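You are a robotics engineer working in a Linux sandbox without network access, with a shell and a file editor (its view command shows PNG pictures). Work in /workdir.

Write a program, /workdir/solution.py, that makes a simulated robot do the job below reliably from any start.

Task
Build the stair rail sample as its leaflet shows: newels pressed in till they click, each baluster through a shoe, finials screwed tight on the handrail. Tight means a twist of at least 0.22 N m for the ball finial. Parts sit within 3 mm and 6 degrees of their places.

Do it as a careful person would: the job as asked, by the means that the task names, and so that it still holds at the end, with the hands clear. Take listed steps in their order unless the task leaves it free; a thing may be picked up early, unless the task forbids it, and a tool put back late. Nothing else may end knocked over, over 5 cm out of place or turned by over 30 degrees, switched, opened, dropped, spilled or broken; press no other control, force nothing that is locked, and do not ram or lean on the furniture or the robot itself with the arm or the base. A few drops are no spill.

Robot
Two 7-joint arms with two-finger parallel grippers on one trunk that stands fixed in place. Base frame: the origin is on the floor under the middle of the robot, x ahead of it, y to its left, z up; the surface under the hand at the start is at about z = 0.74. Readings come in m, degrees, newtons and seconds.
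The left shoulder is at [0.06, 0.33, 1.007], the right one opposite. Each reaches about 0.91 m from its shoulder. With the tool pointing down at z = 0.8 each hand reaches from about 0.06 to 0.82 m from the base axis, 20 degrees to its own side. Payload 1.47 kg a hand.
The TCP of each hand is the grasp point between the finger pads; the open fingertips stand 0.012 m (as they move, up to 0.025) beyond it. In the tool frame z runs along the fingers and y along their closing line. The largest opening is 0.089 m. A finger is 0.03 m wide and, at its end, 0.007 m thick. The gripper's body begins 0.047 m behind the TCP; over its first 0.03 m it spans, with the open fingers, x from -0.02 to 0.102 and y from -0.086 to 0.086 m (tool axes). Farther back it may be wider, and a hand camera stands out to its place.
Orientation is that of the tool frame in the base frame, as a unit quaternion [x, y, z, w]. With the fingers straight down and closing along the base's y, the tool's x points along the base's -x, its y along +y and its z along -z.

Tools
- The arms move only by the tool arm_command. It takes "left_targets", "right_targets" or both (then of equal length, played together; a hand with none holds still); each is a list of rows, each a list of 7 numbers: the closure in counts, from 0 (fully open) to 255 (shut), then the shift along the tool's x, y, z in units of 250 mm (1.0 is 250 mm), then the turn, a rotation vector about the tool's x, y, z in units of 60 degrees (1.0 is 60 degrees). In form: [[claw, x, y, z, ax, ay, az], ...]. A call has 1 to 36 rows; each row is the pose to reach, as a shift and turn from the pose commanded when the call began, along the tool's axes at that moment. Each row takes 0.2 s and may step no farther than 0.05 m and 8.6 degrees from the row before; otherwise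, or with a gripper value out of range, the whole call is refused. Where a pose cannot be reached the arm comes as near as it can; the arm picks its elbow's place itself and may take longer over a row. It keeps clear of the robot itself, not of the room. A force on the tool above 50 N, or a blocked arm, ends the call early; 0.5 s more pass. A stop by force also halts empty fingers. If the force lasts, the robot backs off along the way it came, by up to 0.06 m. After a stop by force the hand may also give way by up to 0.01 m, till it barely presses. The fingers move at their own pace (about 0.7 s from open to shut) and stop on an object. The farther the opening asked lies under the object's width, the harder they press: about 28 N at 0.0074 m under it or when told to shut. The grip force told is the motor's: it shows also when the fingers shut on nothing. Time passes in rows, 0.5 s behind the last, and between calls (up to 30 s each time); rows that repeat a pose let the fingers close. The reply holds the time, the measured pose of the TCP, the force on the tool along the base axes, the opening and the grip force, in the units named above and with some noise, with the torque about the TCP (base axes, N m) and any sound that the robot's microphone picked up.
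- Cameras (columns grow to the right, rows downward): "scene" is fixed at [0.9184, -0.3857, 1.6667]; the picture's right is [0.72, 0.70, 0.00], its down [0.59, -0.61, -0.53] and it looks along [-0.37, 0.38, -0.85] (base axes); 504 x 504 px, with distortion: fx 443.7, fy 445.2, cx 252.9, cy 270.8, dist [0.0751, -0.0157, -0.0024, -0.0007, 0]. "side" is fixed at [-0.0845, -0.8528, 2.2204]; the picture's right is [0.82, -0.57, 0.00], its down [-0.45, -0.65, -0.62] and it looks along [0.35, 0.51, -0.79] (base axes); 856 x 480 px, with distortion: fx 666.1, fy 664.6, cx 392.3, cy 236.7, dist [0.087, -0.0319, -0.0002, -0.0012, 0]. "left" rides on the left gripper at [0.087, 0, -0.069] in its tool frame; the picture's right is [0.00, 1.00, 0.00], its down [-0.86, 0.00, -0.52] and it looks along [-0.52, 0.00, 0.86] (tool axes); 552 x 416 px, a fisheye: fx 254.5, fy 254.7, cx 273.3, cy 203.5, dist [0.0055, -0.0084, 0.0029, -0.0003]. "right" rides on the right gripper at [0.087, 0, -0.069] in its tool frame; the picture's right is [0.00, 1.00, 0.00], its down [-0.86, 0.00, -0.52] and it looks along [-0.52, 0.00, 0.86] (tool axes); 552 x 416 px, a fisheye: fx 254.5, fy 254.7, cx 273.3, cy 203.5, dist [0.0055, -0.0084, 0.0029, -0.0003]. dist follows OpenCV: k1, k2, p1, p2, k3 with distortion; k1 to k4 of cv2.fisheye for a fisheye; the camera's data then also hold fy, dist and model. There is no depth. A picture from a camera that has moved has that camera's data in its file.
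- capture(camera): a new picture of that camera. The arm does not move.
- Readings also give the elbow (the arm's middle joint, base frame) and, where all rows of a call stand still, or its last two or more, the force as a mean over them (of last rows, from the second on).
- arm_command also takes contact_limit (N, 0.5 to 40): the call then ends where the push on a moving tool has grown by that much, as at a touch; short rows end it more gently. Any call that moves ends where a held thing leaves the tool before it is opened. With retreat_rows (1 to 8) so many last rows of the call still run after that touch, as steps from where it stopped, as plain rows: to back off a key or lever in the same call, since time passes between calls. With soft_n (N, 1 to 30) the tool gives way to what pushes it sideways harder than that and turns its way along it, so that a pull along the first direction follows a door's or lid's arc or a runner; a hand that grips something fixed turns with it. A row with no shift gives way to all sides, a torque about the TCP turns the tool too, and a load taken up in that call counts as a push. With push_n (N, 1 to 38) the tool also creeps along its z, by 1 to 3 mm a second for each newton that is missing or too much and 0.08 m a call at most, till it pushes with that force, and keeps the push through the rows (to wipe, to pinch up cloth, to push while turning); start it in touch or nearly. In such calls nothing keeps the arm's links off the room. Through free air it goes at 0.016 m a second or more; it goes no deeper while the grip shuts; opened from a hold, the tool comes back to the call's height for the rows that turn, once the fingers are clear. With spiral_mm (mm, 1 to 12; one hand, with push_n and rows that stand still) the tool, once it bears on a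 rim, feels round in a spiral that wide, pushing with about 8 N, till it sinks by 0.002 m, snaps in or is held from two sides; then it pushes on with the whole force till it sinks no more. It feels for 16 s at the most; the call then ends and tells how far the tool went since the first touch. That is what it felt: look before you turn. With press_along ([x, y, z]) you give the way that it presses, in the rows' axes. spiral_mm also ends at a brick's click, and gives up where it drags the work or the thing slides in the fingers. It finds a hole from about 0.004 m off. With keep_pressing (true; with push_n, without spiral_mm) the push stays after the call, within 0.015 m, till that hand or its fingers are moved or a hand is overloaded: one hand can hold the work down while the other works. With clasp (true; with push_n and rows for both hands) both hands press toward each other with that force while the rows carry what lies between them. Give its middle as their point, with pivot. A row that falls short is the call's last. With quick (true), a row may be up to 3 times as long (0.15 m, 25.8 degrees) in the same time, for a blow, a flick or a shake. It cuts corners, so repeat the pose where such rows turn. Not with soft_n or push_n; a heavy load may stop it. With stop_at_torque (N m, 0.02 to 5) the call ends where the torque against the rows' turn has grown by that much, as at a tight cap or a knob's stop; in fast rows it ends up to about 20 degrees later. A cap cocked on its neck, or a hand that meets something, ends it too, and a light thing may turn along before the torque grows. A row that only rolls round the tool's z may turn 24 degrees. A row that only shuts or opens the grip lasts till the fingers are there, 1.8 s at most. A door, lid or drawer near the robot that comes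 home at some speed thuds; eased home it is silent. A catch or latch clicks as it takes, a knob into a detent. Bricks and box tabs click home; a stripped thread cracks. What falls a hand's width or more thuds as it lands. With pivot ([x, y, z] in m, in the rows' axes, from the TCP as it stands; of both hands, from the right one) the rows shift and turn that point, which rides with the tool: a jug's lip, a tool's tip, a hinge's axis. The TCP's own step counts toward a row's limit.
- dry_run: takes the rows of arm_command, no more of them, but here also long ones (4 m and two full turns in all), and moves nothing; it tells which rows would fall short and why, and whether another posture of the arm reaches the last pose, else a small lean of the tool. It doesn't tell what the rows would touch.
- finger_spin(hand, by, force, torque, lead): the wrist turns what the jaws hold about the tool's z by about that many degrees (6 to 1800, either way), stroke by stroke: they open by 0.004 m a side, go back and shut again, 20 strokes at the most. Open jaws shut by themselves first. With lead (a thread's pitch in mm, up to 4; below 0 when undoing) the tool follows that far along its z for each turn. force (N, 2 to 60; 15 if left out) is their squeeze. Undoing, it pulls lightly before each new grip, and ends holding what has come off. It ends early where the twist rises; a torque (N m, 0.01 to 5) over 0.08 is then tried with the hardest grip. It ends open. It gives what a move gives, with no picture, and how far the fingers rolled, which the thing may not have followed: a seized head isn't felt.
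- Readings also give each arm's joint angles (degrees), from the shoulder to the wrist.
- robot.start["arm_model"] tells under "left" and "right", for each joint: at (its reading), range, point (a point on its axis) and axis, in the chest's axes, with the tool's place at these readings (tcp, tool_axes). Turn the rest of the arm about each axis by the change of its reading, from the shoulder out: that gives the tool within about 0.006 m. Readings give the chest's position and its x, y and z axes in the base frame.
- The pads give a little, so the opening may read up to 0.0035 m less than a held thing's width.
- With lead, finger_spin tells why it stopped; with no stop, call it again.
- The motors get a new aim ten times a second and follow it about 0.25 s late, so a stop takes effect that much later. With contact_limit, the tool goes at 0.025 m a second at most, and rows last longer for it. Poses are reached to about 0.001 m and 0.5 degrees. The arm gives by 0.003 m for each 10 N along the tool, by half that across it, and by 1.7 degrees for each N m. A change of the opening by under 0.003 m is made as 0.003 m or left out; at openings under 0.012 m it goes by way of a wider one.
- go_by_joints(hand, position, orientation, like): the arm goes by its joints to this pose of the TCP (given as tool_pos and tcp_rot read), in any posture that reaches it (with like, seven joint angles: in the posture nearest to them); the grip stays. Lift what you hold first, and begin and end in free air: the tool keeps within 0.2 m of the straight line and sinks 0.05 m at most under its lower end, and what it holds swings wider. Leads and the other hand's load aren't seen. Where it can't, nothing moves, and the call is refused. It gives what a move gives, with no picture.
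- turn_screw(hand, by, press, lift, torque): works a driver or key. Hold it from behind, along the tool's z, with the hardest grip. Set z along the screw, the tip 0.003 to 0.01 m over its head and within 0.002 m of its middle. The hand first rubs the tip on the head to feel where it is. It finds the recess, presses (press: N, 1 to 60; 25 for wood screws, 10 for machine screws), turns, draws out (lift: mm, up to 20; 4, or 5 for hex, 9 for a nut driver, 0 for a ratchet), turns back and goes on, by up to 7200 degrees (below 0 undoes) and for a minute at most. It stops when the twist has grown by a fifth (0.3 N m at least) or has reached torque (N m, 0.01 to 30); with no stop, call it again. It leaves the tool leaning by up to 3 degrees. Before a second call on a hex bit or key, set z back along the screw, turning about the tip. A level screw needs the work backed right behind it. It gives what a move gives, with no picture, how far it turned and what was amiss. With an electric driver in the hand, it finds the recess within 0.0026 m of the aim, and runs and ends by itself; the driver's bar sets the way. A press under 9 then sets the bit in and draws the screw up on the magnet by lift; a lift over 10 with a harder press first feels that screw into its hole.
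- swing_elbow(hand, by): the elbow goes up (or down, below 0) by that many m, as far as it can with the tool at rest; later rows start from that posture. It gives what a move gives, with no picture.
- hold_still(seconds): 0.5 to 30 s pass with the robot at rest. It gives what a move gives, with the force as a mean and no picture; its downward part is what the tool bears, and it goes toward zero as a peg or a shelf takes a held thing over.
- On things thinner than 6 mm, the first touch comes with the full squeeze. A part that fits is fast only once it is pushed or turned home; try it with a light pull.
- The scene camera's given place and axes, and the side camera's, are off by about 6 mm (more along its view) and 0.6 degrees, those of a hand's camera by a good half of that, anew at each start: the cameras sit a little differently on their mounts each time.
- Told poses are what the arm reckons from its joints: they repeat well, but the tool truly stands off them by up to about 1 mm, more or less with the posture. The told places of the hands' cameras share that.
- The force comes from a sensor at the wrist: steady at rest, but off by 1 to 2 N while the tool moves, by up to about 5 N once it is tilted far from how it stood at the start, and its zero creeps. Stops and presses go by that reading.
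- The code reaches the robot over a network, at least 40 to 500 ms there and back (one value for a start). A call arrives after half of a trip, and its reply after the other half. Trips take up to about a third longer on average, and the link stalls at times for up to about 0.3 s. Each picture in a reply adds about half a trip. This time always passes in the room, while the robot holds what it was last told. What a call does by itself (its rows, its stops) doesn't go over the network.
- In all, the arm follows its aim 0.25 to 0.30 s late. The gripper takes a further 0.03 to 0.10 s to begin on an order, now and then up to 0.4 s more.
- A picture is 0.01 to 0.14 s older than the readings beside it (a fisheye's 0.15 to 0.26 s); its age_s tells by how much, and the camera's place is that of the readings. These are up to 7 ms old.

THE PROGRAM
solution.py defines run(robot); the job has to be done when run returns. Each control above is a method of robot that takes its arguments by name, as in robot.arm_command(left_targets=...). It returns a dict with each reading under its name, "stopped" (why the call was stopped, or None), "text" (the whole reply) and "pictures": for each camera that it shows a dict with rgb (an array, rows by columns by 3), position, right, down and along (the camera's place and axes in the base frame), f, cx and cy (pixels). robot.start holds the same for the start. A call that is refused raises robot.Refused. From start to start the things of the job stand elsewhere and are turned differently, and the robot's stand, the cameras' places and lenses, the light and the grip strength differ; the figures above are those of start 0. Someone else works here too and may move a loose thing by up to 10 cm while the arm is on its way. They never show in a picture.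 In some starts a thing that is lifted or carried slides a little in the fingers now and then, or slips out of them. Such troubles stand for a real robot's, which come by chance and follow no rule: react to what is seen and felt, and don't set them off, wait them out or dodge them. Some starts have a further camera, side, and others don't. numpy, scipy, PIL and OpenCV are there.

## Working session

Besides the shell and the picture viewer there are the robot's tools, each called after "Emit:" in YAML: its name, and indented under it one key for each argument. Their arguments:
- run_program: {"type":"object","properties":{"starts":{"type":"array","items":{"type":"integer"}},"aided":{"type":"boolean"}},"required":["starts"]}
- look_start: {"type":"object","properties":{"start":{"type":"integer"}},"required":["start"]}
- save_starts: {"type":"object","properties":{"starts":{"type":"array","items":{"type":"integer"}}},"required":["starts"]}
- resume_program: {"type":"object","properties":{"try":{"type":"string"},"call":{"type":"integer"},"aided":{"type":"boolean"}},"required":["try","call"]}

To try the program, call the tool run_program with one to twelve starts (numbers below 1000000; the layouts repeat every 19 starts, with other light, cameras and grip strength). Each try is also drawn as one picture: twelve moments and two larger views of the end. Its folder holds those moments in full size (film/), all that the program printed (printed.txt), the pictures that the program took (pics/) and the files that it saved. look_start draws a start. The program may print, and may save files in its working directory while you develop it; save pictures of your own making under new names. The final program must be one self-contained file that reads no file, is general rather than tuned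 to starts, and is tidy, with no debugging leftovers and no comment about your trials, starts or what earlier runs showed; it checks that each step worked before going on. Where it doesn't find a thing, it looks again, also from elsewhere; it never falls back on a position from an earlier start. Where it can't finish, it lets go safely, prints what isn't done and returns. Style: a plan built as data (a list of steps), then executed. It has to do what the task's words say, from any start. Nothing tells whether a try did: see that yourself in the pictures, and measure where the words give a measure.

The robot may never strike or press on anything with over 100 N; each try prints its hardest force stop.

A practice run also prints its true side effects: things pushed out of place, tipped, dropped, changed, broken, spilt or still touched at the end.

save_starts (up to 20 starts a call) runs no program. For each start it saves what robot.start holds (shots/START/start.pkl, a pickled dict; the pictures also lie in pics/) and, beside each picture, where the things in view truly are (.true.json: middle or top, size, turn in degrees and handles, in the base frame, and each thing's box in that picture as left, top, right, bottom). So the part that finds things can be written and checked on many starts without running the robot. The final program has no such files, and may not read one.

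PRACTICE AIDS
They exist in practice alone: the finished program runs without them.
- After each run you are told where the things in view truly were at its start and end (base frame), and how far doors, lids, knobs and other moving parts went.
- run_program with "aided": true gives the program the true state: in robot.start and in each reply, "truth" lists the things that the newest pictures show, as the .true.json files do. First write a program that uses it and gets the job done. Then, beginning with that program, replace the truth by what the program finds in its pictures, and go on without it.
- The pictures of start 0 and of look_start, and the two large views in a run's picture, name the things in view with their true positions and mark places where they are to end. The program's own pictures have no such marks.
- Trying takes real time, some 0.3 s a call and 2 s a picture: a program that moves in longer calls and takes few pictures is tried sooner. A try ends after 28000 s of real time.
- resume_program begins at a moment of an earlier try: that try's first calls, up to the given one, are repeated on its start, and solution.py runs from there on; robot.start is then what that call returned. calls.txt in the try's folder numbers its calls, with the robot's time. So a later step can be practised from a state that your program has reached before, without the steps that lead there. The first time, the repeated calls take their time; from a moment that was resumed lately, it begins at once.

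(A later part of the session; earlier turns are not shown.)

Emit:
run_program:
  starts: [0,1,2,3,5,6,7,9,10,13,14,15]
  aided: true

```text
start 0: the program ran to its end; ended at 1274 s after 473 calls; force stops 0; side effects: none; picture: runs/011_start0/film.png
truly, at the start (base frame, m): oak sample base middle [0.557, 0.087, 0.763], turned -88.0 degrees; oak shoe rail middle [0.709, 0.122, 0.748], turned 73.0 degrees; iron shoe middle [0.711, -0.08, 0.751], turned 158.0 degrees; twisted baluster middle [0.546, -0.231, 0.843], turned -97.0 degrees; iron shoe middle [0.584, -0.334, 0.751], turned -137.0 degrees; knuckle baluster middle [0.486, -0.224, 0.843], turned -97.0 degrees; iron shoe middle [0.826, -0.145, 0.751], turned -75.0 degrees; knuckle baluster middle [0.605, -0.239, 0.843], turned -97.0 degrees; iron shoe middle [0.398, -0.288, 0.751], turned -18.0 degrees; twisted baluster middle [0.665, -0.246, 0.843], turned -97.0 degrees; white newel skirt middle [0.439, 0.546, 0.753], turned 99.0 degrees; oak newel skirt middle [0.689, 0.452, 0.753], turned 173.0 degrees; oak handrail middle [0.448, 0.053, 0.76], turned -90.0 degrees; white newel middle [0.392, 0.376, 0.761], turned -85.0 degrees; oak newel middle [0.68, 0.578, 0.761], turned -35.0 degrees; ball finial middle [0.574, 0.568, 0.757], turned -167.0 degrees
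truly, at the end (base frame, m): oak sample base middle [0.557, 0.087, 0.763], turned -88.0 degrees; oak shoe rail middle [0.566, 0.087, 0.78], turned 92.0 degrees; iron shoe middle [0.564, 0.122, 0.799], turned -179.0 degrees; twisted baluster middle [0.57, -0.015, 0.845], turned -88.0 degrees; iron shoe middle [0.566, 0.054, 0.799], turned -87.0 degrees; knuckle baluster middle [0.567, 0.054, 0.845], turned -87.0 degrees; iron shoe middle [0.569, -0.015, 0.799], turned -88.0 degrees; knuckle baluster middle [0.565, 0.122, 0.845], turned -88.0 degrees; iron shoe middle [0.562, 0.189, 0.799], turned 93.0 degrees; twisted baluster middle [0.562, 0.189, 0.845], turned -87.0 degrees; white newel skirt middle [0.559, 0.258, 0.785], turned -177.0 degrees; oak newel skirt middle [0.572, -0.082, 0.785], turned -178.0 degrees; oak handrail middle [0.566, 0.088, 0.95], turned -88.0 degrees; white newel middle [0.559, 0.257, 0.867], turned 92.0 degrees; oak newel middle [0.572, -0.082, 0.867], turned -178.0 degrees; ball finial middle [0.559, 0.257, 0.996], turned 87.0 degrees
The stair rail sample is built.

start 1: the program ran to its end; ended at 1408 s after 499 calls; force stops 0; side effects: none; picture: runs/011_start1/film.png
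truly, at the start (base frame, m): oak sample base middle [0.551, 0.058, 0.763], turned -91.0 degrees; oak shoe rail middle [0.676, 0.086, 0.748], turned -93.0 degrees; iron shoe middle [0.579, -0.354, 0.751], turned 69.0 degrees; twisted baluster middle [0.559, -0.246, 0.843], turned -98.0 degrees; iron shoe middle [0.758, -0.123, 0.751], turned 114.0 degrees; knuckle baluster middle [0.5, -0.238, 0.843], turned -98.0 degrees; iron shoe middle [0.407, -0.26, 0.751], turned -151.0 degrees; knuckle baluster middle [0.619, -0.254, 0.843], turned -98.0 degrees; iron shoe middle [0.764, -0.354, 0.751], turned 42.0 degrees; twisted baluster middle [0.678, -0.263, 0.843], turned -98.0 degrees; white newel skirt middle [0.594, 0.587, 0.753], turned -115.0 degrees; oak newel skirt middle [0.738, 0.505, 0.753], turned -15.0 degrees; oak handrail middle [0.445, 0.08, 0.76], turned -90.0 degrees; white newel middle [0.386, 0.328, 0.761], turned 83.0 degrees; oak newel middle [0.669, 0.27, 0.856], turned 134.0 degrees; ball finial middle [0.619, 0.464, 0.757], turned -61.0 degrees
truly, at the end (base frame, m): oak sample base middle [0.551, 0.058, 0.763], turned -91.0 degrees; oak shoe rail middle [0.56, 0.058, 0.78], turned -91.0 degrees; iron shoe middle [0.56, 0.093, 0.799], turned 88.0 degrees; twisted baluster middle [0.557, -0.044, 0.845], turned -92.0 degrees; iron shoe middle [0.557, -0.044, 0.799], turned 88.0 degrees; knuckle baluster middle [0.559, 0.024, 0.845], turned -92.0 degrees; iron shoe middle [0.562, 0.16, 0.799], turned -90.0 degrees; knuckle baluster middle [0.56, 0.092, 0.845], turned -92.0 degrees; iron shoe middle [0.559, 0.025, 0.799], turned 88.0 degrees; twisted baluster middle [0.562, 0.16, 0.845], turned -90.0 degrees; white newel skirt middle [0.563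, 0.228, 0.785], turned 179.0 degrees; oak newel skirt middle [0.556, -0.112, 0.785], turned -1.0 degrees; oak handrail middle [0.56, 0.059, 0.95], turned -91.0 degrees; white newel middle [0.563, 0.228, 0.867], turned 179.0 degrees; oak newel middle [0.556, -0.112, 0.867], turned 179.0 degrees; ball finial middle [0.556, -0.112, 0.996], turned 169.0 degrees
Trouble at build in handrail at 0 mm: the handrail is not where it was
The stair rail sample is built.

start 2: the program ran to its end; ended at 1181 s after 490 calls; force stops 0; side effects: none; picture: runs/011_start2/film.png
truly, at the start (base frame, m): oak sample base middle [0.564, -0.032, 0.763], turned -87.0 degrees; oak shoe rail middle [0.704, -0.126, 0.748], turned 94.0 degrees; iron shoe middle [0.57, -0.488, 0.751], turned 150.0 degrees; twisted baluster middle [0.501, -0.349, 0.843], turned -73.0 degrees; iron shoe middle [0.683, -0.484, 0.751], turned 176.0 degrees; knuckle baluster middle [0.444, -0.367, 0.843], turned -73.0 degrees; iron shoe middle [0.868, -0.358, 0.751], turned -161.0 degrees; knuckle baluster middle [0.559, -0.332, 0.843], turned -73.0 degrees; iron shoe middle [0.475, -0.458, 0.751], turned -141.0 degrees; twisted baluster middle [0.616, -0.315, 0.843], turned -73.0 degrees; white newel skirt middle [0.788, 0.393, 0.753], turned -44.0 degrees; oak newel skirt middle [0.631, 0.457, 0.753], turned -161.0 degrees; oak handrail middle [0.442, -0.014, 0.76], turned -88.0 degrees; white newel middle [0.709, 0.164, 0.856], turned -93.0 degrees; oak newel middle [0.607, 0.34, 0.856], turned -111.0 degrees; ball finial middle [0.44, 0.298, 0.757], turned 26.0 degrees
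truly, at the end (base frame, m): oak sample base middle [0.563, -0.033, 0.763], turned -87.0 degrees; oak shoe rail middle [0.572, -0.032, 0.78], turned 93.0 degrees; iron shoe middle [0.57, 0.002, 0.799], turned -178.0 degrees; twisted baluster middle [0.577, -0.134, 0.845], turned -87.0 degrees; iron shoe middle [0.568, 0.07, 0.799], turned -177.0 degrees; knuckle baluster middle [0.574, -0.066, 0.845], turned -87.0 degrees; iron shoe middle [0.577, -0.134, 0.799], turned -87.0 degrees; knuckle baluster middle [0.57, 0.001, 0.845], turned -87.0 degrees; iron shoe middle [0.574, -0.066, 0.799], turned -87.0 degrees; twisted baluster middle [0.567, 0.069, 0.845], turned 3.0 degrees; white newel skirt middle [0.563, 0.137, 0.785], turned -88.0 degrees; oak newel skirt middle [0.581, -0.202, 0.785], turned -86.0 degrees; oak handrail middle [0.573, -0.032, 0.95], turned -87.0 degrees; white newel middle [0.564, 0.137, 0.867], turned -88.0 degrees; oak newel middle [0.58, -0.202, 0.867], turned -177.0 degrees; ball finial middle [0.58, -0.202, 0.996], turned -94.0 degrees
Trouble at build in shoe at -102 mm: the shoe is not where it was
The stair rail sample is built.

start 3: the program ran to its end; ended at 356 s after 215 calls; force stops 0; side effects: none; picture: runs/011_start3/film.png
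truly, at the start (base frame, m): oak sample base middle [0.503, 0.081, 0.763], turned -91.0 degrees; oak shoe rail middle [0.625, 0.079, 0.748], turned -91.0 degrees; iron shoe middle [0.649, -0.107, 0.751], turned -137.0 degrees; twisted baluster middle [0.502, -0.209, 0.843], turned -87.0 degrees; iron shoe middle [0.806, -0.262, 0.751], turned 2.0 degrees; knuckle baluster middle [0.442, -0.212, 0.843], turned -87.0 degrees; iron shoe middle [0.475, -0.305, 0.751], turned -123.0 degrees; knuckle baluster middle [0.562, -0.206, 0.843], turned -87.0 degrees; iron shoe middle [0.716, -0.266, 0.751], turned -25.0 degrees; twisted baluster middle [0.621, -0.203, 0.843], turned -87.0 degrees; white newel skirt middle [0.5, 0.49, 0.753], turned -61.0 degrees; oak newel skirt middle [0.704, 0.544, 0.753], turned 46.0 degrees; oak handrail middle [0.392, 0.07, 0.76], turned -92.0 degrees; white newel middle [0.419, 0.345, 0.856], turned -119.0 degrees; oak newel middle [0.706, 0.352, 0.761], turned 57.0 degrees; ball finial middle [0.411, 0.453, 0.757], turned 63.0 degrees
truly, at the end (base frame, m): oak sample base middle [0.502, 0.082, 0.763], turned -91.0 degrees; oak shoe rail middle [0.511, 0.082, 0.78], turned -91.0 degrees; iron shoe middle [0.512, 0.185, 0.799], turned -91.0 degrees; twisted baluster middle [0.502, -0.209, 0.843], turned -87.0 degrees; iron shoe middle [0.888, -0.225, 0.751], turned 0.0 degrees; knuckle baluster middle [0.442, -0.212, 0.843], turned -87.0 degrees; iron shoe middle [0.511, 0.049, 0.799], turned -91.0 degrees; knuckle baluster middle [0.562, -0.206, 0.843], turned -87.0 degrees; iron shoe middle [0.513, 0.117, 0.799], turned -1.0 degrees; twisted baluster middle [0.621, -0.203, 0.843], turned -87.0 degrees; white newel skirt middle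 [0.5, 0.49, 0.753], turned -61.0 degrees; oak newel skirt middle [0.704, 0.544, 0.753], turned 46.0 degrees; oak handrail middle [0.392, 0.07, 0.76], turned -92.0 degrees; white newel middle [0.419, 0.345, 0.856], turned -119.0 degrees; oak newel middle [0.706, 0.352, 0.761], turned 57.0 degrees; ball finial middle [0.411, 0.453, 0.757], turned 63.0 degrees
Trouble at build in shoe at 102 mm: the shoe is not where it was
Trouble at build in shoe at 102 mm: there is no way to bring a shoe
Trouble at build in shoe at 102 mm: there is no way to bring a shoe
Trouble at build in shoe at 102 mm: there is no way to bring a shoe
Trouble at build in shoe at 102 mm: there is no way to bring a shoe
Trouble at build in shoe at 102 mm: there is no way to bring a shoe
Not done: build in shoe at 102 mm; lay ready finial at -170 mm; lay ready finial at 170 mm; lay ready handrail at 0 mm; lay ready white skirt at -170 mm; lay ready oak skirt at 170 mm; lay ready white newel at -170 mm; lay ready oak newel at 170 mm; build in twisted baluster at -102 mm; build in knuckle baluster at -34 mm; build in knuckle baluster at 34 mm; build in twisted baluster at 102 mm; build in white newel at -170 mm; press white newel at -170 mm; build in oak newel at 170 mm; press oak newel at 170 mm; build in white skirt at -170 mm; build in oak skirt at 170 mm; build in handrail at 0 mm; build in finial at -170 mm; build in finial at 170 mm

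start 5: the program ran to its end; ended at 670 s after 340 calls; force stops 0; side effects: none; picture: runs/011_start5/film.png
truly, at the start (base frame, m): oak sample base middle [0.464, -0.095, 0.763], turned -87.0 degrees; oak shoe rail middle [0.578, -0.168, 0.748], turned -93.0 degrees; iron shoe middle [0.374, -0.475, 0.751], turned 91.0 degrees; twisted baluster middle [0.445, -0.372, 0.843], turned -85.0 degrees; iron shoe middle [0.516, -0.454, 0.751], turned 146.0 degrees; knuckle baluster middle [0.385, -0.378, 0.843], turned -85.0 degrees; iron shoe middle [0.47, -0.525, 0.751], turned 6.0 degrees; knuckle baluster middle [0.504, -0.367, 0.843], turned -85.0 degrees; iron shoe middle [0.594, -0.456, 0.751], turned 175.0 degrees; twisted baluster middle [0.564, -0.361, 0.843], turned -85.0 degrees; white newel skirt middle [0.7, 0.21, 0.753], turned -18.0 degrees; oak newel skirt middle [0.658, 0.385, 0.753], turned -53.0 degrees; oak handrail middle [0.334, -0.09, 0.76], turned 93.0 degrees; white newel middle [0.603, 0.113, 0.761], turned -105.0 degrees; oak newel middle [0.513, 0.334, 0.761], turned 142.0 degrees; ball finial middle [0.386, 0.345, 0.757], turned 100.0 degrees
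truly, at the end (base frame, m): oak sample base middle [0.464, -0.095, 0.763], turned -87.0 degrees; oak shoe rail middle [0.473, -0.095, 0.78], turned -87.0 degrees; iron shoe middle [0.479, -0.197, 0.799], turned 93.0 degrees; twisted baluster middle [0.445, -0.372, 0.843], turned -85.0 degrees; iron shoe middle [0.476, -0.129, 0.799], turned -177.0 degrees; knuckle baluster middle [0.385, -0.378, 0.843], turned -85.0 degrees; iron shoe middle [0.471, -0.061, 0.799], turned 3.0 degrees; knuckle baluster middle [0.471, -0.061, 0.845], turned -87.0 degrees; iron shoe middle [0.467, 0.006, 0.799], turned -176.0 degrees; twisted baluster middle [0.468, 0.007, 0.845], turned -86.0 degrees; white newel skirt middle [0.7, 0.21, 0.753], turned -18.0 degrees; oak newel skirt middle [0.658, 0.385, 0.753], turned -53.0 degrees; oak handrail middle [0.334, -0.09, 0.76], turned 93.0 degrees; white newel middle [0.603, 0.113, 0.761], turned -105.0 degrees; oak newel middle [0.513, 0.334, 0.761], turned 142.0 degrees; ball finial middle [0.344, 0.203, 0.766], turned -123.0 degrees
Trouble at build in knuckle baluster at 34 mm: the knuckle baluster is not where it was
Trouble at build in knuckle baluster at 34 mm: the knuckle baluster is not where it was
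Trouble at build in knuckle baluster at 34 mm: the knuckle baluster is not where it was
Trouble at build in knuckle baluster at 34 mm: the knuckle baluster is not where it was
Trouble at build in knuckle baluster at 34 mm: the knuckle baluster is not where it was
Trouble at build in knuckle baluster at 34 mm: the knuckle baluster is not where it was
Not done: build in knuckle baluster at 34 mm; build in twisted baluster at 102 mm; build in white newel at -170 mm; press white newel at -170 mm; build in oak newel at 170 mm; press oak newel at 170 mm; build in white skirt at -170 mm; build in oak skirt at 170 mm; build in handrail at 0 mm; build in finial at -170 mm; build in finial at 170 mm

start 6: the program ran to its end; ended at 1201 s after 497 calls; force stops 0; side effects: none; picture: runs/011_start6/film.png
truly, at the start (base frame, m): oak sample base middle [0.448, 0.057, 0.763], turned -93.0 degrees; oak shoe rail middle [0.606, 0.083, 0.748], turned -101.0 degrees; iron shoe middle [0.617, -0.095, 0.751], turned -28.0 degrees; twisted baluster middle [0.544, -0.241, 0.843], turned -84.0 degrees; iron shoe middle [0.343, -0.204, 0.751], turned 178.0 degrees; knuckle baluster middle [0.484, -0.247, 0.843], turned -84.0 degrees; iron shoe middle [0.591, -0.325, 0.751], turned -62.0 degrees; knuckle baluster middle [0.603, -0.235, 0.843], turned -84.0 degrees; iron shoe middle [0.576, -0.39, 0.751], turned -56.0 degrees; twisted baluster middle [0.663, -0.23, 0.843], turned -84.0 degrees; white newel skirt middle [0.39, 0.548, 0.753], turned 99.0 degrees; oak newel skirt middle [0.525, 0.61, 0.753], turned 100.0 degrees; oak handrail middle [0.317, 0.239, 0.76], turned -95.0 degrees; white newel middle [0.652, 0.456, 0.856], turned 38.0 degrees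; oak newel middle [0.676, 0.353, 0.761], turned 27.0 degrees; ball finial middle [0.317, 0.532, 0.757], turned -91.0 degrees
truly, at the end (base frame, m): oak sample base middle [0.447, 0.056, 0.763], turned -93.0 degrees; oak shoe rail middle [0.457, 0.056, 0.78], turned -94.0 degrees; iron shoe middle [0.463, 0.157, 0.799], turned -3.0 degrees; twisted baluster middle [0.45, -0.046, 0.845], turned -94.0 degrees; iron shoe middle [0.455, 0.022, 0.799], turned 177.0 degrees; knuckle baluster middle [0.454, 0.022, 0.845], turned -93.0 degrees; iron shoe middle [0.45, -0.046, 0.799], turned -4.0 degrees; knuckle baluster middle [0.458, 0.089, 0.845], turned -4.0 degrees; iron shoe middle [0.459, 0.09, 0.799], turned -4.0 degrees; twisted baluster middle [0.463, 0.157, 0.845], turned -3.0 degrees; white newel skirt middle [0.467, 0.225, 0.785], turned -3.0 degrees; oak newel skirt middle [0.446, -0.114, 0.785], turned 87.0 degrees; oak handrail middle [0.457, 0.056, 0.95], turned -94.0 degrees; white newel middle [0.467, 0.225, 0.867], turned -94.0 degrees; oak newel middle [0.446, -0.114, 0.867], turned 176.0 degrees; ball finial middle [0.446, -0.114, 0.996], turned 73.0 degrees
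Trouble at lay ready finial at -170 mm: the left hand did not get through: stopped (left hand): the arm was blocked; the commanded pose is now the measured one
The stair rail sample is built.

start 7: the program ran to its end; ended at 1206 s after 730 calls; force stops 0; side effects: none; picture: runs/011_start7/film.png
truly, at the start (base frame, m): oak sample base middle [0.516, -0.02, 0.763], turned -90.0 degrees; oak shoe rail middle [0.673, -0.026, 0.748], turned -107.0 degrees; iron shoe middle [0.386, -0.443, 0.751], turned 35.0 degrees; twisted baluster middle [0.416, -0.318, 0.843], turned -79.0 degrees; iron shoe middle [0.728, -0.329, 0.751], turned -162.0 degrees; knuckle baluster middle [0.357, -0.33, 0.843], turned -79.0 degrees; iron shoe middle [0.638, -0.396, 0.751], turned -115.0 degrees; knuckle baluster middle [0.475, -0.307, 0.843], turned -79.0 degrees; iron shoe middle [0.679, -0.454, 0.751], turned 160.0 degrees; twisted baluster middle [0.533, -0.295, 0.843], turned -79.0 degrees; white newel skirt middle [0.483, 0.462, 0.753], turned -148.0 degrees; oak newel skirt middle [0.4, 0.31, 0.753], turned -99.0 degrees; oak handrail middle [0.33, 0.009, 0.76], turned -90.0 degrees; white newel middle [0.604, 0.375, 0.856], turned 170.0 degrees; oak newel middle [0.694, 0.259, 0.761], turned -92.0 degrees; ball finial middle [0.631, 0.166, 0.757], turned 61.0 degrees
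truly, at the end (base frame, m): oak sample base middle [0.516, -0.021, 0.763], turned -90.0 degrees; oak shoe rail middle [0.525, -0.021, 0.78], turned -90.0 degrees; iron shoe middle [0.524, -0.123, 0.799], turned 92.0 degrees; twisted baluster middle [0.525, -0.123, 0.845], turned -88.0 degrees; iron shoe middle [0.525, -0.055, 0.799], turned 180.0 degrees; knuckle baluster middle [0.525, -0.055, 0.845], turned -91.0 degrees; iron shoe middle [0.524, 0.013, 0.799], turned -90.0 degrees; knuckle baluster middle [0.525, 0.013, 0.845], turned -90.0 degrees; iron shoe middle [0.525, 0.081, 0.799], turned -179.0 degrees; twisted baluster middle [0.525, 0.081, 0.845], turned 1.0 degrees; white newel skirt middle [0.524, 0.149, 0.785], turned -89.0 degrees; oak newel skirt middle [0.525, -0.191, 0.785], turned 1.0 degrees; oak handrail middle [0.332, 0.007, 0.76], turned -90.0 degrees; white newel middle [0.525, 0.149, 0.867], turned 90.0 degrees; oak newel middle [0.525, -0.191, 0.867], turned -180.0 degrees; ball finial middle [0.668, -0.42, 0.766], turned -164.0 degrees
Trouble at lay ready finial at 170 mm: the finial is not where it was
Trouble at build in handrail at 0 mm: the handrail is not where it was
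Trouble at build in handrail at 0 mm: the handrail is not where it was
Trouble at build in handrail at 0 mm: the handrail is not where it was
Trouble at build in handrail at 0 mm: the handrail is not where it was
Trouble at build in handrail at 0 mm: the handrail is not where it was
Trouble at build in handrail at 0 mm: the handrail is not where it was
Not done: build in handrail at 0 mm; build in finial at -170 mm; build in finial at 170 mm

start 9: the program ran to its end; ended at 1204 s after 455 calls; force stops 0; side effects: none; picture: runs/011_start9/film.png
truly, at the start (base frame, m): oak sample base middle [0.504, 0.094, 0.763], turned -90.0 degrees; oak shoe rail middle [0.635, 0.08, 0.748], turned -90.0 degrees; iron shoe middle [0.688, -0.233, 0.751], turned -100.0 degrees; twisted baluster middle [0.489, -0.218, 0.843], turned -92.0 degrees; iron shoe middle [0.461, -0.332, 0.751], turned 48.0 degrees; knuckle baluster middle [0.429, -0.216, 0.843], turned -92.0 degrees; iron shoe middle [0.36, -0.276, 0.751], turned 106.0 degrees; knuckle baluster middle [0.548, -0.22, 0.843], turned -92.0 degrees; iron shoe middle [0.693, -0.054, 0.751], turned 81.0 degrees; twisted baluster middle [0.608, -0.222, 0.843], turned -92.0 degrees; white newel skirt middle [0.426, 0.363, 0.753], turned 23.0 degrees; oak newel skirt middle [0.632, 0.268, 0.753], turned -113.0 degrees; oak handrail middle [0.391, 0.078, 0.76], turned -92.0 degrees; white newel middle [0.716, 0.386, 0.761], turned 142.0 degrees; oak newel middle [0.695, 0.522, 0.761], turned -178.0 degrees; ball finial middle [0.334, 0.337, 0.757], turned -174.0 degrees
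truly, at the end (base frame, m): oak sample base middle [0.504, 0.094, 0.763], turned -90.0 degrees; oak shoe rail middle [0.513, 0.094, 0.78], turned -90.0 degrees; iron shoe middle [0.512, 0.196, 0.799], turned -87.0 degrees; twisted baluster middle [0.513, -0.008, 0.845], turned -88.0 degrees; iron shoe middle [0.513, -0.008, 0.799], turned 92.0 degrees; knuckle baluster middle [0.513, 0.06, 0.845], turned -89.0 degrees; iron shoe middle [0.513, 0.06, 0.799], turned -179.0 degrees; knuckle baluster middle [0.513, 0.128, 0.845], turned -91.0 degrees; iron shoe middle [0.513, 0.128, 0.799], turned 89.0 degrees; twisted baluster middle [0.513, 0.196, 0.845], turned -87.0 degrees; white newel skirt middle [0.512, 0.264, 0.785], turned 0.0 degrees; oak newel skirt middle [0.514, -0.077, 0.785], turned 0.0 degrees; oak handrail middle [0.513, 0.094, 0.95], turned -90.0 degrees; white newel middle [0.512, 0.264, 0.867], turned 90.0 degrees; oak newel middle [0.514, -0.076, 0.867], turned -179.0 degrees; ball finial middle [0.512, 0.264, 0.996], turned 95.0 degrees
The stair rail sample is built.

start 10: the program ran to its end; ended at 1254 s after 480 calls; force stops 0; side effects: none; picture: runs/011_start10/film.png
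truly, at the start (base frame, m): oak sample base middle [0.51, 0.005, 0.763], turned -94.0 degrees; oak shoe rail middle [0.628, 0.003, 0.748], turned -88.0 degrees; iron shoe middle [0.513, -0.34, 0.751], turned 122.0 degrees; twisted baluster middle [0.471, -0.266, 0.843], turned -90.0 degrees; iron shoe middle [0.704, -0.266, 0.751], turned 20.0 degrees; knuckle baluster middle [0.411, -0.266, 0.843], turned -90.0 degrees; iron shoe middle [0.525, -0.42, 0.751], turned -60.0 degrees; knuckle baluster middle [0.531, -0.266, 0.843], turned -90.0 degrees; iron shoe middle [0.462, -0.457, 0.751], turned -33.0 degrees; twisted baluster middle [0.591, -0.266, 0.843], turned -90.0 degrees; white newel skirt middle [0.396, 0.449, 0.753], turned 37.0 degrees; oak newel skirt middle [0.503, 0.413, 0.753], turned -80.0 degrees; oak handrail middle [0.391, 0.006, 0.76], turned -91.0 degrees; white newel middle [0.651, 0.229, 0.856], turned -176.0 degrees; oak newel middle [0.629, 0.434, 0.765], turned -2.0 degrees; ball finial middle [0.436, 0.329, 0.757], turned -146.0 degrees
truly, at the end (base frame, m): oak sample base middle [0.51, 0.005, 0.763], turned -94.0 degrees; oak shoe rail middle [0.519, 0.004, 0.78], turned -94.0 degrees; iron shoe middle [0.511, -0.098, 0.799], turned 177.0 degrees; twisted baluster middle [0.512, -0.097, 0.845], turned -93.0 degrees; iron shoe middle [0.526, 0.106, 0.799], turned 87.0 degrees; knuckle baluster middle [0.517, -0.03, 0.845], turned -94.0 degrees; iron shoe middle [0.522, 0.039, 0.799], turned -4.0 degrees; knuckle baluster middle [0.521, 0.038, 0.845], turned -94.0 degrees; iron shoe middle [0.516, -0.029, 0.799], turned -4.0 degrees; twisted baluster middle [0.527, 0.106, 0.845], turned -93.0 degrees; white newel skirt middle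 [0.531, 0.174, 0.785], turned 87.0 degrees; oak newel skirt middle [0.506, -0.165, 0.785], turned 86.0 degrees; oak handrail middle [0.519, 0.004, 0.95], turned -94.0 degrees; white newel middle [0.531, 0.174, 0.867], turned -94.0 degrees; oak newel middle [0.507, -0.165, 0.867], turned 176.0 degrees; ball finial middle [0.531, 0.174, 0.996], turned -98.0 degrees
The stair rail sample is built.

start 13: the program ran to its end; ended at 1276 s after 482 calls; force stops 0; side effects: none; picture: runs/011_start13/film.png
truly, at the start (base frame, m): oak sample base middle [0.577, 0.083, 0.763], turned -88.0 degrees; oak shoe rail middle [0.718, 0.076, 0.748], turned -75.0 degrees; iron shoe middle [0.738, -0.199, 0.751], turned 39.0 degrees; twisted baluster middle [0.541, -0.205, 0.843], turned -101.0 degrees; iron shoe middle [0.704, -0.314, 0.751], turned -130.0 degrees; knuckle baluster middle [0.482, -0.193, 0.843], turned -101.0 degrees; iron shoe middle [0.577, -0.441, 0.751], turned 70.0 degrees; knuckle baluster middle [0.6, -0.217, 0.843], turned -101.0 degrees; iron shoe middle [0.481, -0.308, 0.751], turned 162.0 degrees; twisted baluster middle [0.659, -0.229, 0.843], turned -101.0 degrees; white newel skirt middle [0.405, 0.322, 0.753], turned 172.0 degrees; oak newel skirt middle [0.659, 0.512, 0.753], turned -144.0 degrees; oak handrail middle [0.452, 0.071, 0.76], turned -91.0 degrees; white newel middle [0.8, 0.383, 0.761], turned -111.0 degrees; oak newel middle [0.456, 0.514, 0.761], turned 118.0 degrees; ball finial middle [0.563, 0.48, 0.757], turned -88.0 degrees
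truly, at the end (base frame, m): oak sample base middle [0.576, 0.083, 0.763], turned -88.0 degrees; oak shoe rail middle [0.585, 0.084, 0.78], turned -88.0 degrees; iron shoe middle [0.587, 0.05, 0.799], turned 92.0 degrees; twisted baluster middle [0.581, 0.185, 0.845], turned -87.0 degrees; iron shoe middle [0.584, 0.118, 0.799], turned -88.0 degrees; knuckle baluster middle [0.584, 0.118, 0.845], turned -88.0 degrees; iron shoe middle [0.581, 0.186, 0.799], turned 93.0 degrees; knuckle baluster middle [0.587, 0.05, 0.845], turned -89.0 degrees; iron shoe middle [0.59, -0.019, 0.799], turned -176.0 degrees; twisted baluster middle [0.589, -0.019, 0.845], turned -86.0 degrees; white newel skirt middle [0.578, 0.253, 0.785], turned -177.0 degrees; oak newel skirt middle [0.592, -0.087, 0.785], turned -88.0 degrees; oak handrail middle [0.586, 0.083, 0.95], turned -88.0 degrees; white newel middle [0.578, 0.253, 0.867], turned 92.0 degrees; oak newel middle [0.592, -0.087, 0.867], turned -178.0 degrees; ball finial middle [0.592, -0.087, 0.996], turned 179.0 degrees
The stair rail sample is built.

start 14: the program ran to its end; ended at 663 s after 413 calls; force stops 0; side effects: none; picture: runs/011_start14/film.png
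truly, at the start (base frame, m): oak sample base middle [0.471, -0.027, 0.763], turned 88.0 degrees; oak shoe rail middle [0.596, -0.033, 0.748], turned 89.0 degrees; iron shoe middle [0.768, -0.429, 0.751], turned 27.0 degrees; twisted baluster middle [0.454, -0.348, 0.843], turned -76.0 degrees; iron shoe middle [0.302, -0.369, 0.751], turned 16.0 degrees; knuckle baluster middle [0.396, -0.362, 0.843], turned -76.0 degrees; iron shoe middle [0.69, -0.327, 0.751], turned -172.0 degrees; knuckle baluster middle [0.512, -0.334, 0.843], turned -76.0 degrees; iron shoe middle [0.573, -0.512, 0.751], turned -6.0 degrees; twisted baluster middle [0.571, -0.32, 0.843], turned -76.0 degrees; white newel skirt middle [0.292, 0.343, 0.753], turned -98.0 degrees; oak newel skirt middle [0.572, 0.401, 0.753], turned -72.0 degrees; oak handrail middle [0.307, 0.035, 0.76], turned -93.0 degrees; white newel middle [0.678, 0.338, 0.761], turned 78.0 degrees; oak newel middle [0.375, 0.28, 0.761], turned 93.0 degrees; ball finial middle [0.47, 0.409, 0.757], turned -24.0 degrees
truly, at the end (base frame, m): oak sample base middle [0.471, -0.027, 0.763], turned 88.0 degrees; oak shoe rail middle [0.462, -0.027, 0.78], turned 88.0 degrees; iron shoe middle [0.463, 0.007, 0.799], turned 88.0 degrees; twisted baluster middle [0.454, -0.348, 0.843], turned -76.0 degrees; iron shoe middle [0.466, 0.074, 0.799], turned 88.0 degrees; knuckle baluster middle [0.396, -0.362, 0.843], turned -76.0 degrees; iron shoe middle [0.458, -0.129, 0.799], turned 179.0 degrees; knuckle baluster middle [0.461, -0.061, 0.845], turned -2.0 degrees; iron shoe middle [0.461, -0.061, 0.799], turned -2.0 degrees; twisted baluster middle [0.459, -0.129, 0.845], turned -92.0 degrees; white newel skirt middle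 [0.292, 0.343, 0.753], turned -98.0 degrees; oak newel skirt middle [0.572, 0.401, 0.753], turned -72.0 degrees; oak handrail middle [0.307, 0.035, 0.76], turned -93.0 degrees; white newel middle [0.678, 0.338, 0.761], turned 78.0 degrees; oak newel middle [0.375, 0.28, 0.761], turned 93.0 degrees; ball finial middle [0.613, -0.142, 0.766], turned 105.0 degrees
Trouble at build in shoe rail at 0 mm: the shoe rail is not where it was
Trouble at build in shoe at -34 mm: the shoe slipped out of the fingers
Trouble at build in knuckle baluster at 34 mm: the knuckle baluster is not where it was
Trouble at build in knuckle baluster at 34 mm: the knuckle baluster is not where it was
Trouble at build in knuckle baluster at 34 mm: the knuckle baluster is not where it was
Trouble at build in knuckle baluster at 34 mm: the knuckle baluster is not where it was
Trouble at build in knuckle baluster at 34 mm: the knuckle baluster is not where it was
Trouble at build in knuckle baluster at 34 mm: the knuckle baluster is not where it was
Not done: build in knuckle baluster at 34 mm; build in twisted baluster at 102 mm; build in white newel at -170 mm; press white newel at -170 mm; build in oak newel at 170 mm; press oak newel at 170 mm; build in white skirt at -170 mm; build in oak skirt at 170 mm; build in handrail at 0 mm; build in finial at -170 mm; build in finial at 170 mm

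start 15: the program ran to its end; ended at 1275 s after 469 calls; force stops 0; side effects: none; picture: runs/011_start15/film.png
truly, at the start (base frame, m): oak sample base middle [0.465, -0.003, 0.763], turned -93.0 degrees; oak shoe rail middle [0.605, -0.052, 0.748], turned -89.0 degrees; iron shoe middle [0.295, -0.396, 0.751], turned -7.0 degrees; twisted baluster middle [0.425, -0.294, 0.843], turned -94.0 degrees; iron shoe middle [0.397, -0.406, 0.751], turned -74.0 degrees; knuckle baluster middle [0.365, -0.29, 0.843], turned -94.0 degrees; iron shoe middle [0.52, -0.387, 0.751], turned -171.0 degrees; knuckle baluster middle [0.485, -0.298, 0.843], turned -94.0 degrees; iron shoe middle [0.731, -0.349, 0.751], turned 86.0 degrees; twisted baluster middle [0.545, -0.302, 0.843], turned -94.0 degrees; white newel skirt middle [0.736, 0.296, 0.753], turned -126.0 degrees; oak newel skirt middle [0.727, 0.412, 0.753], turned 145.0 degrees; oak handrail middle [0.321, -0.023, 0.76], turned -93.0 degrees; white newel middle [0.343, 0.45, 0.761], turned -174.0 degrees; oak newel middle [0.527, 0.339, 0.856], turned -110.0 degrees; ball finial middle [0.369, 0.34, 0.757], turned 87.0 degrees
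truly, at the end (base frame, m): oak sample base middle [0.464, -0.003, 0.763], turned -93.0 degrees; oak shoe rail middle [0.474, -0.004, 0.78], turned -93.0 degrees; iron shoe middle [0.469, -0.107, 0.799], turned -3.0 degrees; twisted baluster middle [0.468, -0.106, 0.845], turned -93.0 degrees; iron shoe middle [0.472, -0.038, 0.799], turned -93.0 degrees; knuckle baluster middle [0.472, -0.038, 0.845], turned -93.0 degrees; iron shoe middle [0.474, 0.03, 0.799], turned -93.0 degrees; knuckle baluster middle [0.475, 0.03, 0.845], turned -93.0 degrees; iron shoe middle [0.478, 0.097, 0.799], turned 177.0 degrees; twisted baluster middle [0.479, 0.098, 0.845], turned -93.0 degrees; white newel skirt middle [0.483, 0.166, 0.785], turned 87.0 degrees; oak newel skirt middle [0.465, -0.174, 0.785], turned 88.0 degrees; oak handrail middle [0.474, -0.004, 0.95], turned -93.0 degrees; white newel middle [0.482, 0.166, 0.867], turned 87.0 degrees; oak newel middle [0.465, -0.174, 0.867], turned 87.0 degrees; ball finial middle [0.465, -0.174, 0.996], turned -2.0 degrees
The stair rail sample is built.
```

View /workdir/runs/011_start0/film.png

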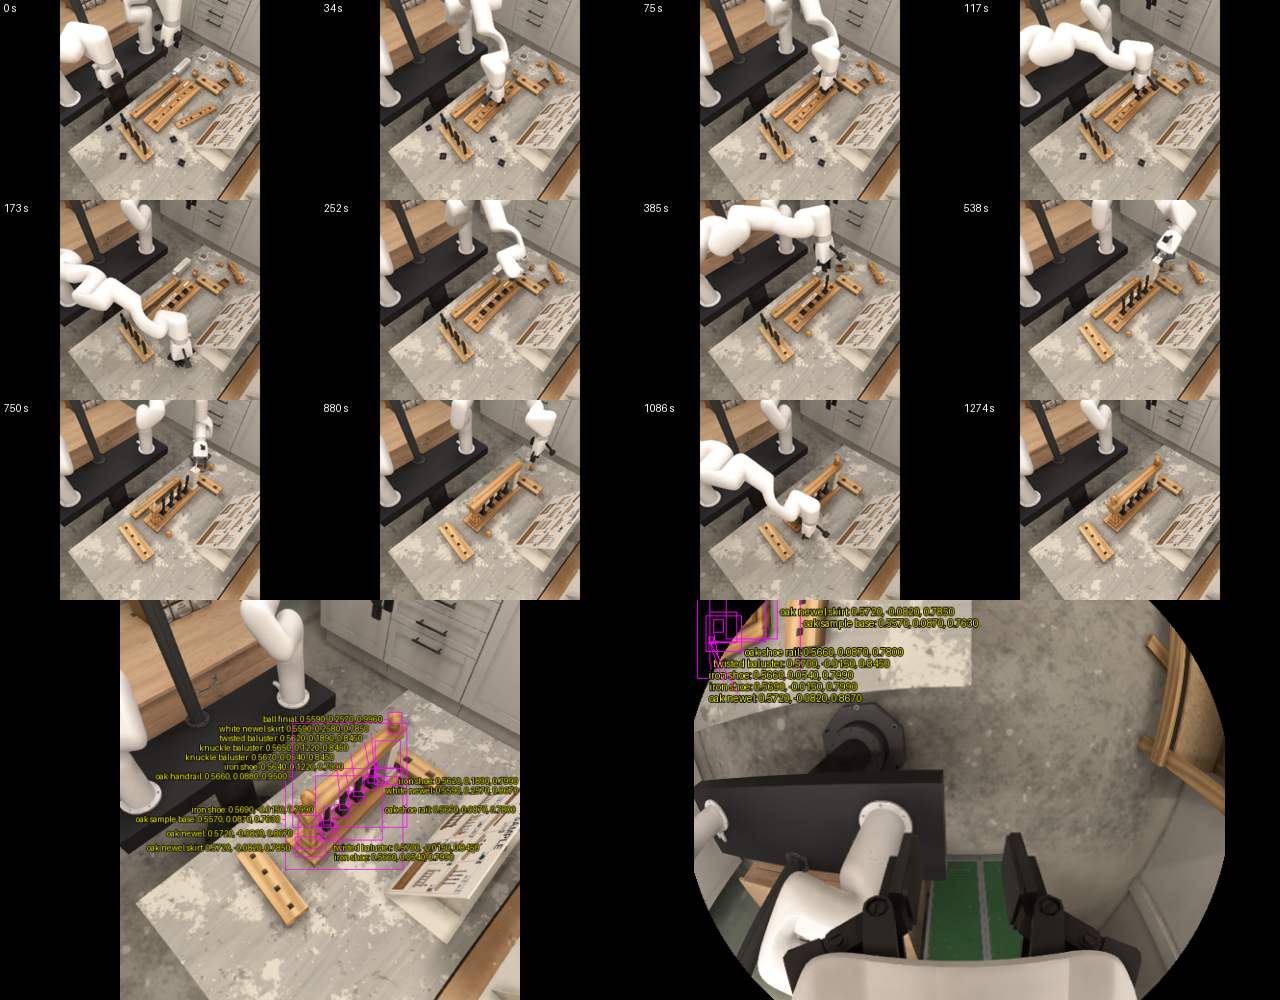

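```bash
cd /workdir; cat v/syn1.txt | cut -c1-330; cat dev/lg.sh; grep -n "TROUBLE in take" runs/011_start*/log.txt | cut -c1-120
```

```text
100 sim 693 cpu 93 ffi*:r-23,65(2.9 15s) ffi*:r43,-45(2.7 10s) wne:l0,-90(2.4) one:l-40,50(2.4) wsk:l-40,-40(3.4) osk:l-40,-40(3.6)
101 sim 674 cpu 71 ffi*:l43,-45(2.8) ffi*:l-38,50(2.6) one:l10,-80(2.4) wsk:l-40,-40(3.1) osk:l-40,-40(3.3)
102 sim 702 cpu 81 ffi*:l-23,65(2.9) ffi*:r-18,70(3.0 16s) wne:r-35,-35(2.1) one:r10,-80(2.4) wsk:r-40,-40(3.3) osk:l-40,-40(3.5)
103 sim 686 cpu 74 ssh:l0,0D(4.4) NO-shoe 6s FAIL[build in shoe at 102 mm: there is no way to bring a shoe] ffi*:r-13,75(3.5) ffi*:r48,-40(2.6) wne:r25,-65(2.4) one:l45,-45(2.2) wsk:r60,60(3.4) osk:r60,60(3.3)
104 sim 768 cpu 98 ffi*:r22,22(3.4 24s) ffi*:l58,-30(2.8) ffi*:r-38,50(2.6) osk*:l0,0(0.8) wne:l20,-70(3.2) one:l0,90(2.9) wsk:l-40,-40(3.0) osk:l-40,-40(3.5)
105 sim 746 cpu 117 ffi*:l-28,60(2.9) ffi*:l3,3(2.1 47s) ffi*:r-28,60(3.3 11s) one:l50,-40(2.4) wsk:l-40,-40(3.2) osk:l-40,-40(3.3)
106 sim 709 cpu 78 ssh:r-15,-15(2.0) ssh:r-15,-15(2.8) ffi*:l48,-40(2.8 11s) ffi*:r43,-45(3.4 11s) wne:l-25,65(2.5) one:r-35,-35(2.1) wsk:l-40,-40(3.2) osk:l-40,-40(3.4)
107 sim 761 cpu 136 ffi*:l-33,55(2.5) ffi*:l-23,65(2.8) wne*:l45,45(5.9 11s) NO-oak newel 31s wne:r15,-75(2.5) one*:l20,20(2.2 15s) one:l-10,80(2.4) wsk:l-40,-40(3.4) osk:l60,60(3.5)
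108 sim 757 cpu 126 ssh:r10,10(1.4 15s) ffi*:l-12,-12(1.9 22s) ffi*:l-33,55(2.6) ffi*:l-38,50(2.8) wne*:l30,30(2.3 14s) wne:l0,-90(2.3) one:l-20,70(2.4) wsk:l-40,-40(3.5) osk:l60,60(3.4)
109 sim 751 cpu 204 ssh:r25,25(4.0) ffi*:l-23,65(3.6 11s) ffi*:l-12,-12(2.0 81s) ffi*:r-23,65(2.8 27s) wne:l0,-90(2.4) one:r10,-80(2.4) wsk:l-40,-40(3.7) osk:l-40,-40(3.1)
110 sim 768 cpu 201 ssh:r-5,-5(1.4 10s) ffi*:l12,12(2.0 72s) ffi*:l-23,65(3.3 19s) ffi*:r-28,60(2.5 13s) wsk*:l5,5(0.8 18s) wne:l-40,50(2.4) wsk:l-40,-40(3.1) osk:l-40,-40(3.5)
111 sim 714 cpu 88 sra:r10,10(2.3) ssh:r20,20(2.5) ffi*:l-18,70(3.0) ffi*:l58,-30(3.4) wne:r-25,65(3.5) one:r-25,65(2.4) wsk:r-40,-40(3.6) osk:r-40,-40(3.3)
112 sim 712 cpu 93 ffi*:r-23,65(2.8) ffi*:l-28,60(2.7 17s) wne:r-15,75(2.4) one:r0,-90(2.4) wsk:r-40,-40(3.6) osk:r-40,-40(3.0)
113 sim 716 cpu 75 ffi*:r-28,60(2.6 10s) ffi*:r-33,55(2.7) one:r-40,50(2.7) wsk:r-40,-40(3.5) osk:r-40,-40(3.1)
114 sim 697 cpu 74 sra:l0,0(2.7) ssh:r25,25D(5.2) ffi*:l-18,70(2.9) ffi*:l-38,50(3.2) wne:l-35,55(2.7) one:l10,-80(2.5 11s) wsk:l-40,-40(3.2) osk:l-40,-40(3.7)
115 sim 680 cpu 66 NO-shoe rail 0s FAIL[build in shoe rail at 0 mm: there is no way to bring a shoe rail] ffi*:l-28,60(2.7) ffi*:l-23,65(3.1 11s) wne:r10,-80(2.4) one:l-35,-35(2.5) wsk:l-40,-40(3.4) osk:l60,60(3.3)
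116 sim 707 cpu 71 ssh:l25,25(2.8) ffi*:r-33,55(3.5) ffi*:l-33,55(2.5) wne:r-35,-35(2.1) wsk:r-40,-40(3.7) osk:r60,60(3.0)
117 sim 730 cpu 98 ssh:r0,0D(4.1) ffi*:l-33,55(2.6) ffi*:l-22,-22(2.1 35s) ffi*:l-38,50(2.7) one:l-20,70(4.9) wsk:l-40,-40(3.2) osk:l60,60(3.4)
118 sim 697 cpu 63 sra:l5,5(2.8) ffi*:l-23,65(3.1) ffi*:r-28,60(3.3 11s) one:l-35,55(2.4) wsk:r-40,-40(3.4) osk:l-40,-40(3.2)
119 sim 691 cpu 92 ffi*:r-18,70(3.1 20s) ffi*:r43,-45(2.8 11s) wne:l5,-85(2.7) one:l-35,55(2.3) wsk:l-40,-40(3.3) osk:l-40,-40(3.6)
120 sim 716 cpu 88 ffi*:l-38,50(2.5) one*:l0,0(1.9 22s) ffi*:l48,-40(3.2 14s) one:r50,-40(2.4) wsk:l-40,-40(3.1) osk:l-40,-40(3.3)
121 sim 711 cpu 81 ffi*:l48,-40(3.3) ffi*:r-18,70(3.2 13s) one:l50,-40(2.4) wsk:l-40,-40(3.2) osk:r-40,-40(3.6)
122 sim 596 cpu 67 NO-shoe 6s FAIL[build in shoe at 102 mm: there is no way to bring a shoe] ffi*:l48,-40(2.9) NO-finial 2s wne:l15,-75(2.5) one:r30,-60(2.1) wsk:l60,60(3.2) osk:l60,60(3.4) NO-finial 0s FAIL[build in finial at 170 mm: there is no way to bring a finial]
123 sim 721 cpu 59 ffi*:l-28,60(3.1) NO-finial 0s wne:l20,-70(3.2) one:l-15,75(2.4) wsk:r60,60(3.3) osk:l-40,-40(4.0) ffi*:r-23,65(2.4)
124 sim 701 cpu 136 ffi*:l-28,60(2.7) NO-finial 75s one:l50,-40(2.2) wsk:l-40,-40(3.2) osk:l-40,-40(3.3) ffi*:l48,-40(2.9)
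125 sim 739 cpu 105 ffi*:l48,-40(2.8 11s) ffi*:r-23,65(3.4 22s) wsk*:l0,0(0.7 16s) wne:l-10,80(3.9) one:r-35,-35(2.1) wsk:l-40,-40(3.2) osk:l-40,-40(3.4)
126 sim 781 cpu 74 ffi*:r-33,55(2.4) ffi*:r-23,65(3.1) wne*:r45,45(5.9 11s) NO-oak newel 3s wne:l-20,70(2.4) one*:r25,25(4.3) one:r10,-80(2.5) wsk:r-40,-40(3.7) osk:r-40,-40(3.4)
127 sim 704 cpu 92 NO-shoe rail 1s FAIL[build in shoe rail at 0 mm: there is no way to bring a shoe rail] ffi*:l-38,50(3.3) ffi*:r-33,55(2.8) wne*:r35,35(3.0 36s) wne:l-25,65(2.4) one:r10,-80(2.4) wsk:l-40,-40(3.7) osk:r60,60(3.4)
128 sim 713 cpu 71 ffi*:l-28,60(3.4) ffi*:r43,-45(3.3) wne:l0,-90(2.4) one:r-20,70(5.1) wsk:l-40,-40(3.7) osk:l-40,-40(3.1)
129 sim 795 cpu 157 sra:l0,0(2.6) ssh:r15,15(2.4) ssh:l-25,-25(2.7) ffi*:l3,3(1.8 57s) ffi*:l-28,60(2.8 16s) ffi*:l58,-30(2.9) wsk*:r15,15(2.2 22s) wne:r-5,85(2.8) wsk:r-40,-40(3.3) osk:r-40,-40(3.1)
130 sim 699 cpu 67 ssh:l-20,-20D(5.2) ffi*:l-23,65(3.3) ffi*:l-28,60(3.5 11s) wne:r-20,70(2.5) one:r-35,55(2.3) wsk:r-40,-40(3.5) osk:r-40,-40(3.3)
131 sim 689 cpu 60 ssh:l20,20(2.2) ffi*:l-28,60(2.9) ffi*:r-28,60(2.9 12s) wne:l0,-90(2.4) one:l0,-90(2.7) wsk:l-40,-40(2.9) osk:l-40,-40(3.3)
132 sim 716 cpu 72 ffi*:r-33,55(3.4 13s) ffi*:r-28,60(2.7) one:r40,-50(2.6) wsk:r-40,-40(3.5) osk:r-40,-40(3.0)
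133 sim 743 cpu 71 sra:l5,5(2.9) ssh:r25,25D(5.2) ffi*:l-18,70(2.9) ffi*:l43,-45(3.5) osk*:l-5,-5(1.0 11s) wne:l-35,55(2.7) one:l10,-80(2.5) wsk:l-40,-40(3.2) osk:l60,60(3.2)
134 sim 711 cpu 62 ffi*:l-28,60(2.6) ffi*:l-28,60(3.7 12s) wne:r25,-65(2.2) one:l-35,-35(2.5) wsk:l-40,-40(3.4) osk:l60,60(3.5)
135 sim 695 cpu 66 ffi*:l-28,60(3.4) ffi*:r-28,60(2.7) wne:l-35,-35(2.0) one:l-35,-35(2.1) wsk:l-40,-40(3.5) osk:l-40,-40(3.6)
#!/bin/bash
# lg.sh run start from to : compact log between call numbers
awk -v a=$3 -v b=$4 '{n=substr($1,2)+0; if ($1 ~ /^\[[0-9]/ && n>=a && n<=b) print}' /workdir/runs/$1_start$2/log.txt | grep -v '\] look' | sed -E 's/ (left|right) joints allow a turn about the tool.s z of: \[[^]]*\]//; s/stopped in row ([0-9]+) \((left|right) hand\): the force on the tool changed by as much as was asked.*/touch@\1/; s/  +/ /g; s/\[ /[/g' | cut -c1-${5:-220}
runs/011_start1/log.txt:525:[384 874s] TROUBLE in take the handrail is not where it was
runs/011_start14/log.txt:11:[7 15s] TROUBLE in take the shoe rail is not where it was
runs/011_start14/log.txt:389:[269 468s] TROUBLE in take the knuckle baluster is not where it was
runs/011_start14/log.txt:429:[298 509s] TROUBLE in take the knuckle baluster is not where it was
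runs/011_start14/log.txt:467:[324 543s] TROUBLE in take the knuckle baluster is not where it was
runs/011_start14/log.txt:507:[353 582s] TROUBLE in take the knuckle baluster is not where it was
runs/011_start14/log.txt:547:[382 623s] TROUBLE in take the knuckle baluster is not where it was
runs/011_start14/log.txt:587:[411 660s] TROUBLE in take the knuckle baluster is not where it was
runs/011_start2/log.txt:44:[32 50s] TROUBLE in take the shoe is not where it was
runs/011_start3/log.txt:132:[93 146s] TROUBLE in take the shoe is not where it was
runs/011_start5/log.txt:282:[196 431s] TROUBLE in take the knuckle baluster is not where it was
runs/011_start5/log.txt:322:[225 479s] TROUBLE in take the knuckle baluster is not where it was
runs/011_start5/log.txt:360:[251 521s] TROUBLE in take the knuckle baluster is not where it was
runs/011_start5/log.txt:400:[280 568s] TROUBLE in take the knuckle baluster is not where it was
runs/011_start5/log.txt:440:[309 618s] TROUBLE in take the knuckle baluster is not where it was
runs/011_start5/log.txt:480:[338 667s] TROUBLE in take the knuckle baluster is not where it was
runs/011_start7/log.txt:184:[129 210s] TROUBLE in take the finial is not where it was
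runs/011_start7/log.txt:567:[415 746s] TROUBLE in take the handrail is not where it was
runs/011_start7/log.txt:644:[488 846s] TROUBLE in take the handrail is not where it was
runs/011_start7/log.txt:702:[542 927s] TROUBLE in take the handrail is not where it was
runs/011_start7/log.txt:760:[596 1007s] TROUBLE in take the handrail is not where it was
runs/011_start7/log.txt:839:[672 1116s] TROUBLE in take the handrail is not where it was
runs/011_start7/log.txt:898:[727 1199s] TROUBLE in take the handrail is not where it was
```

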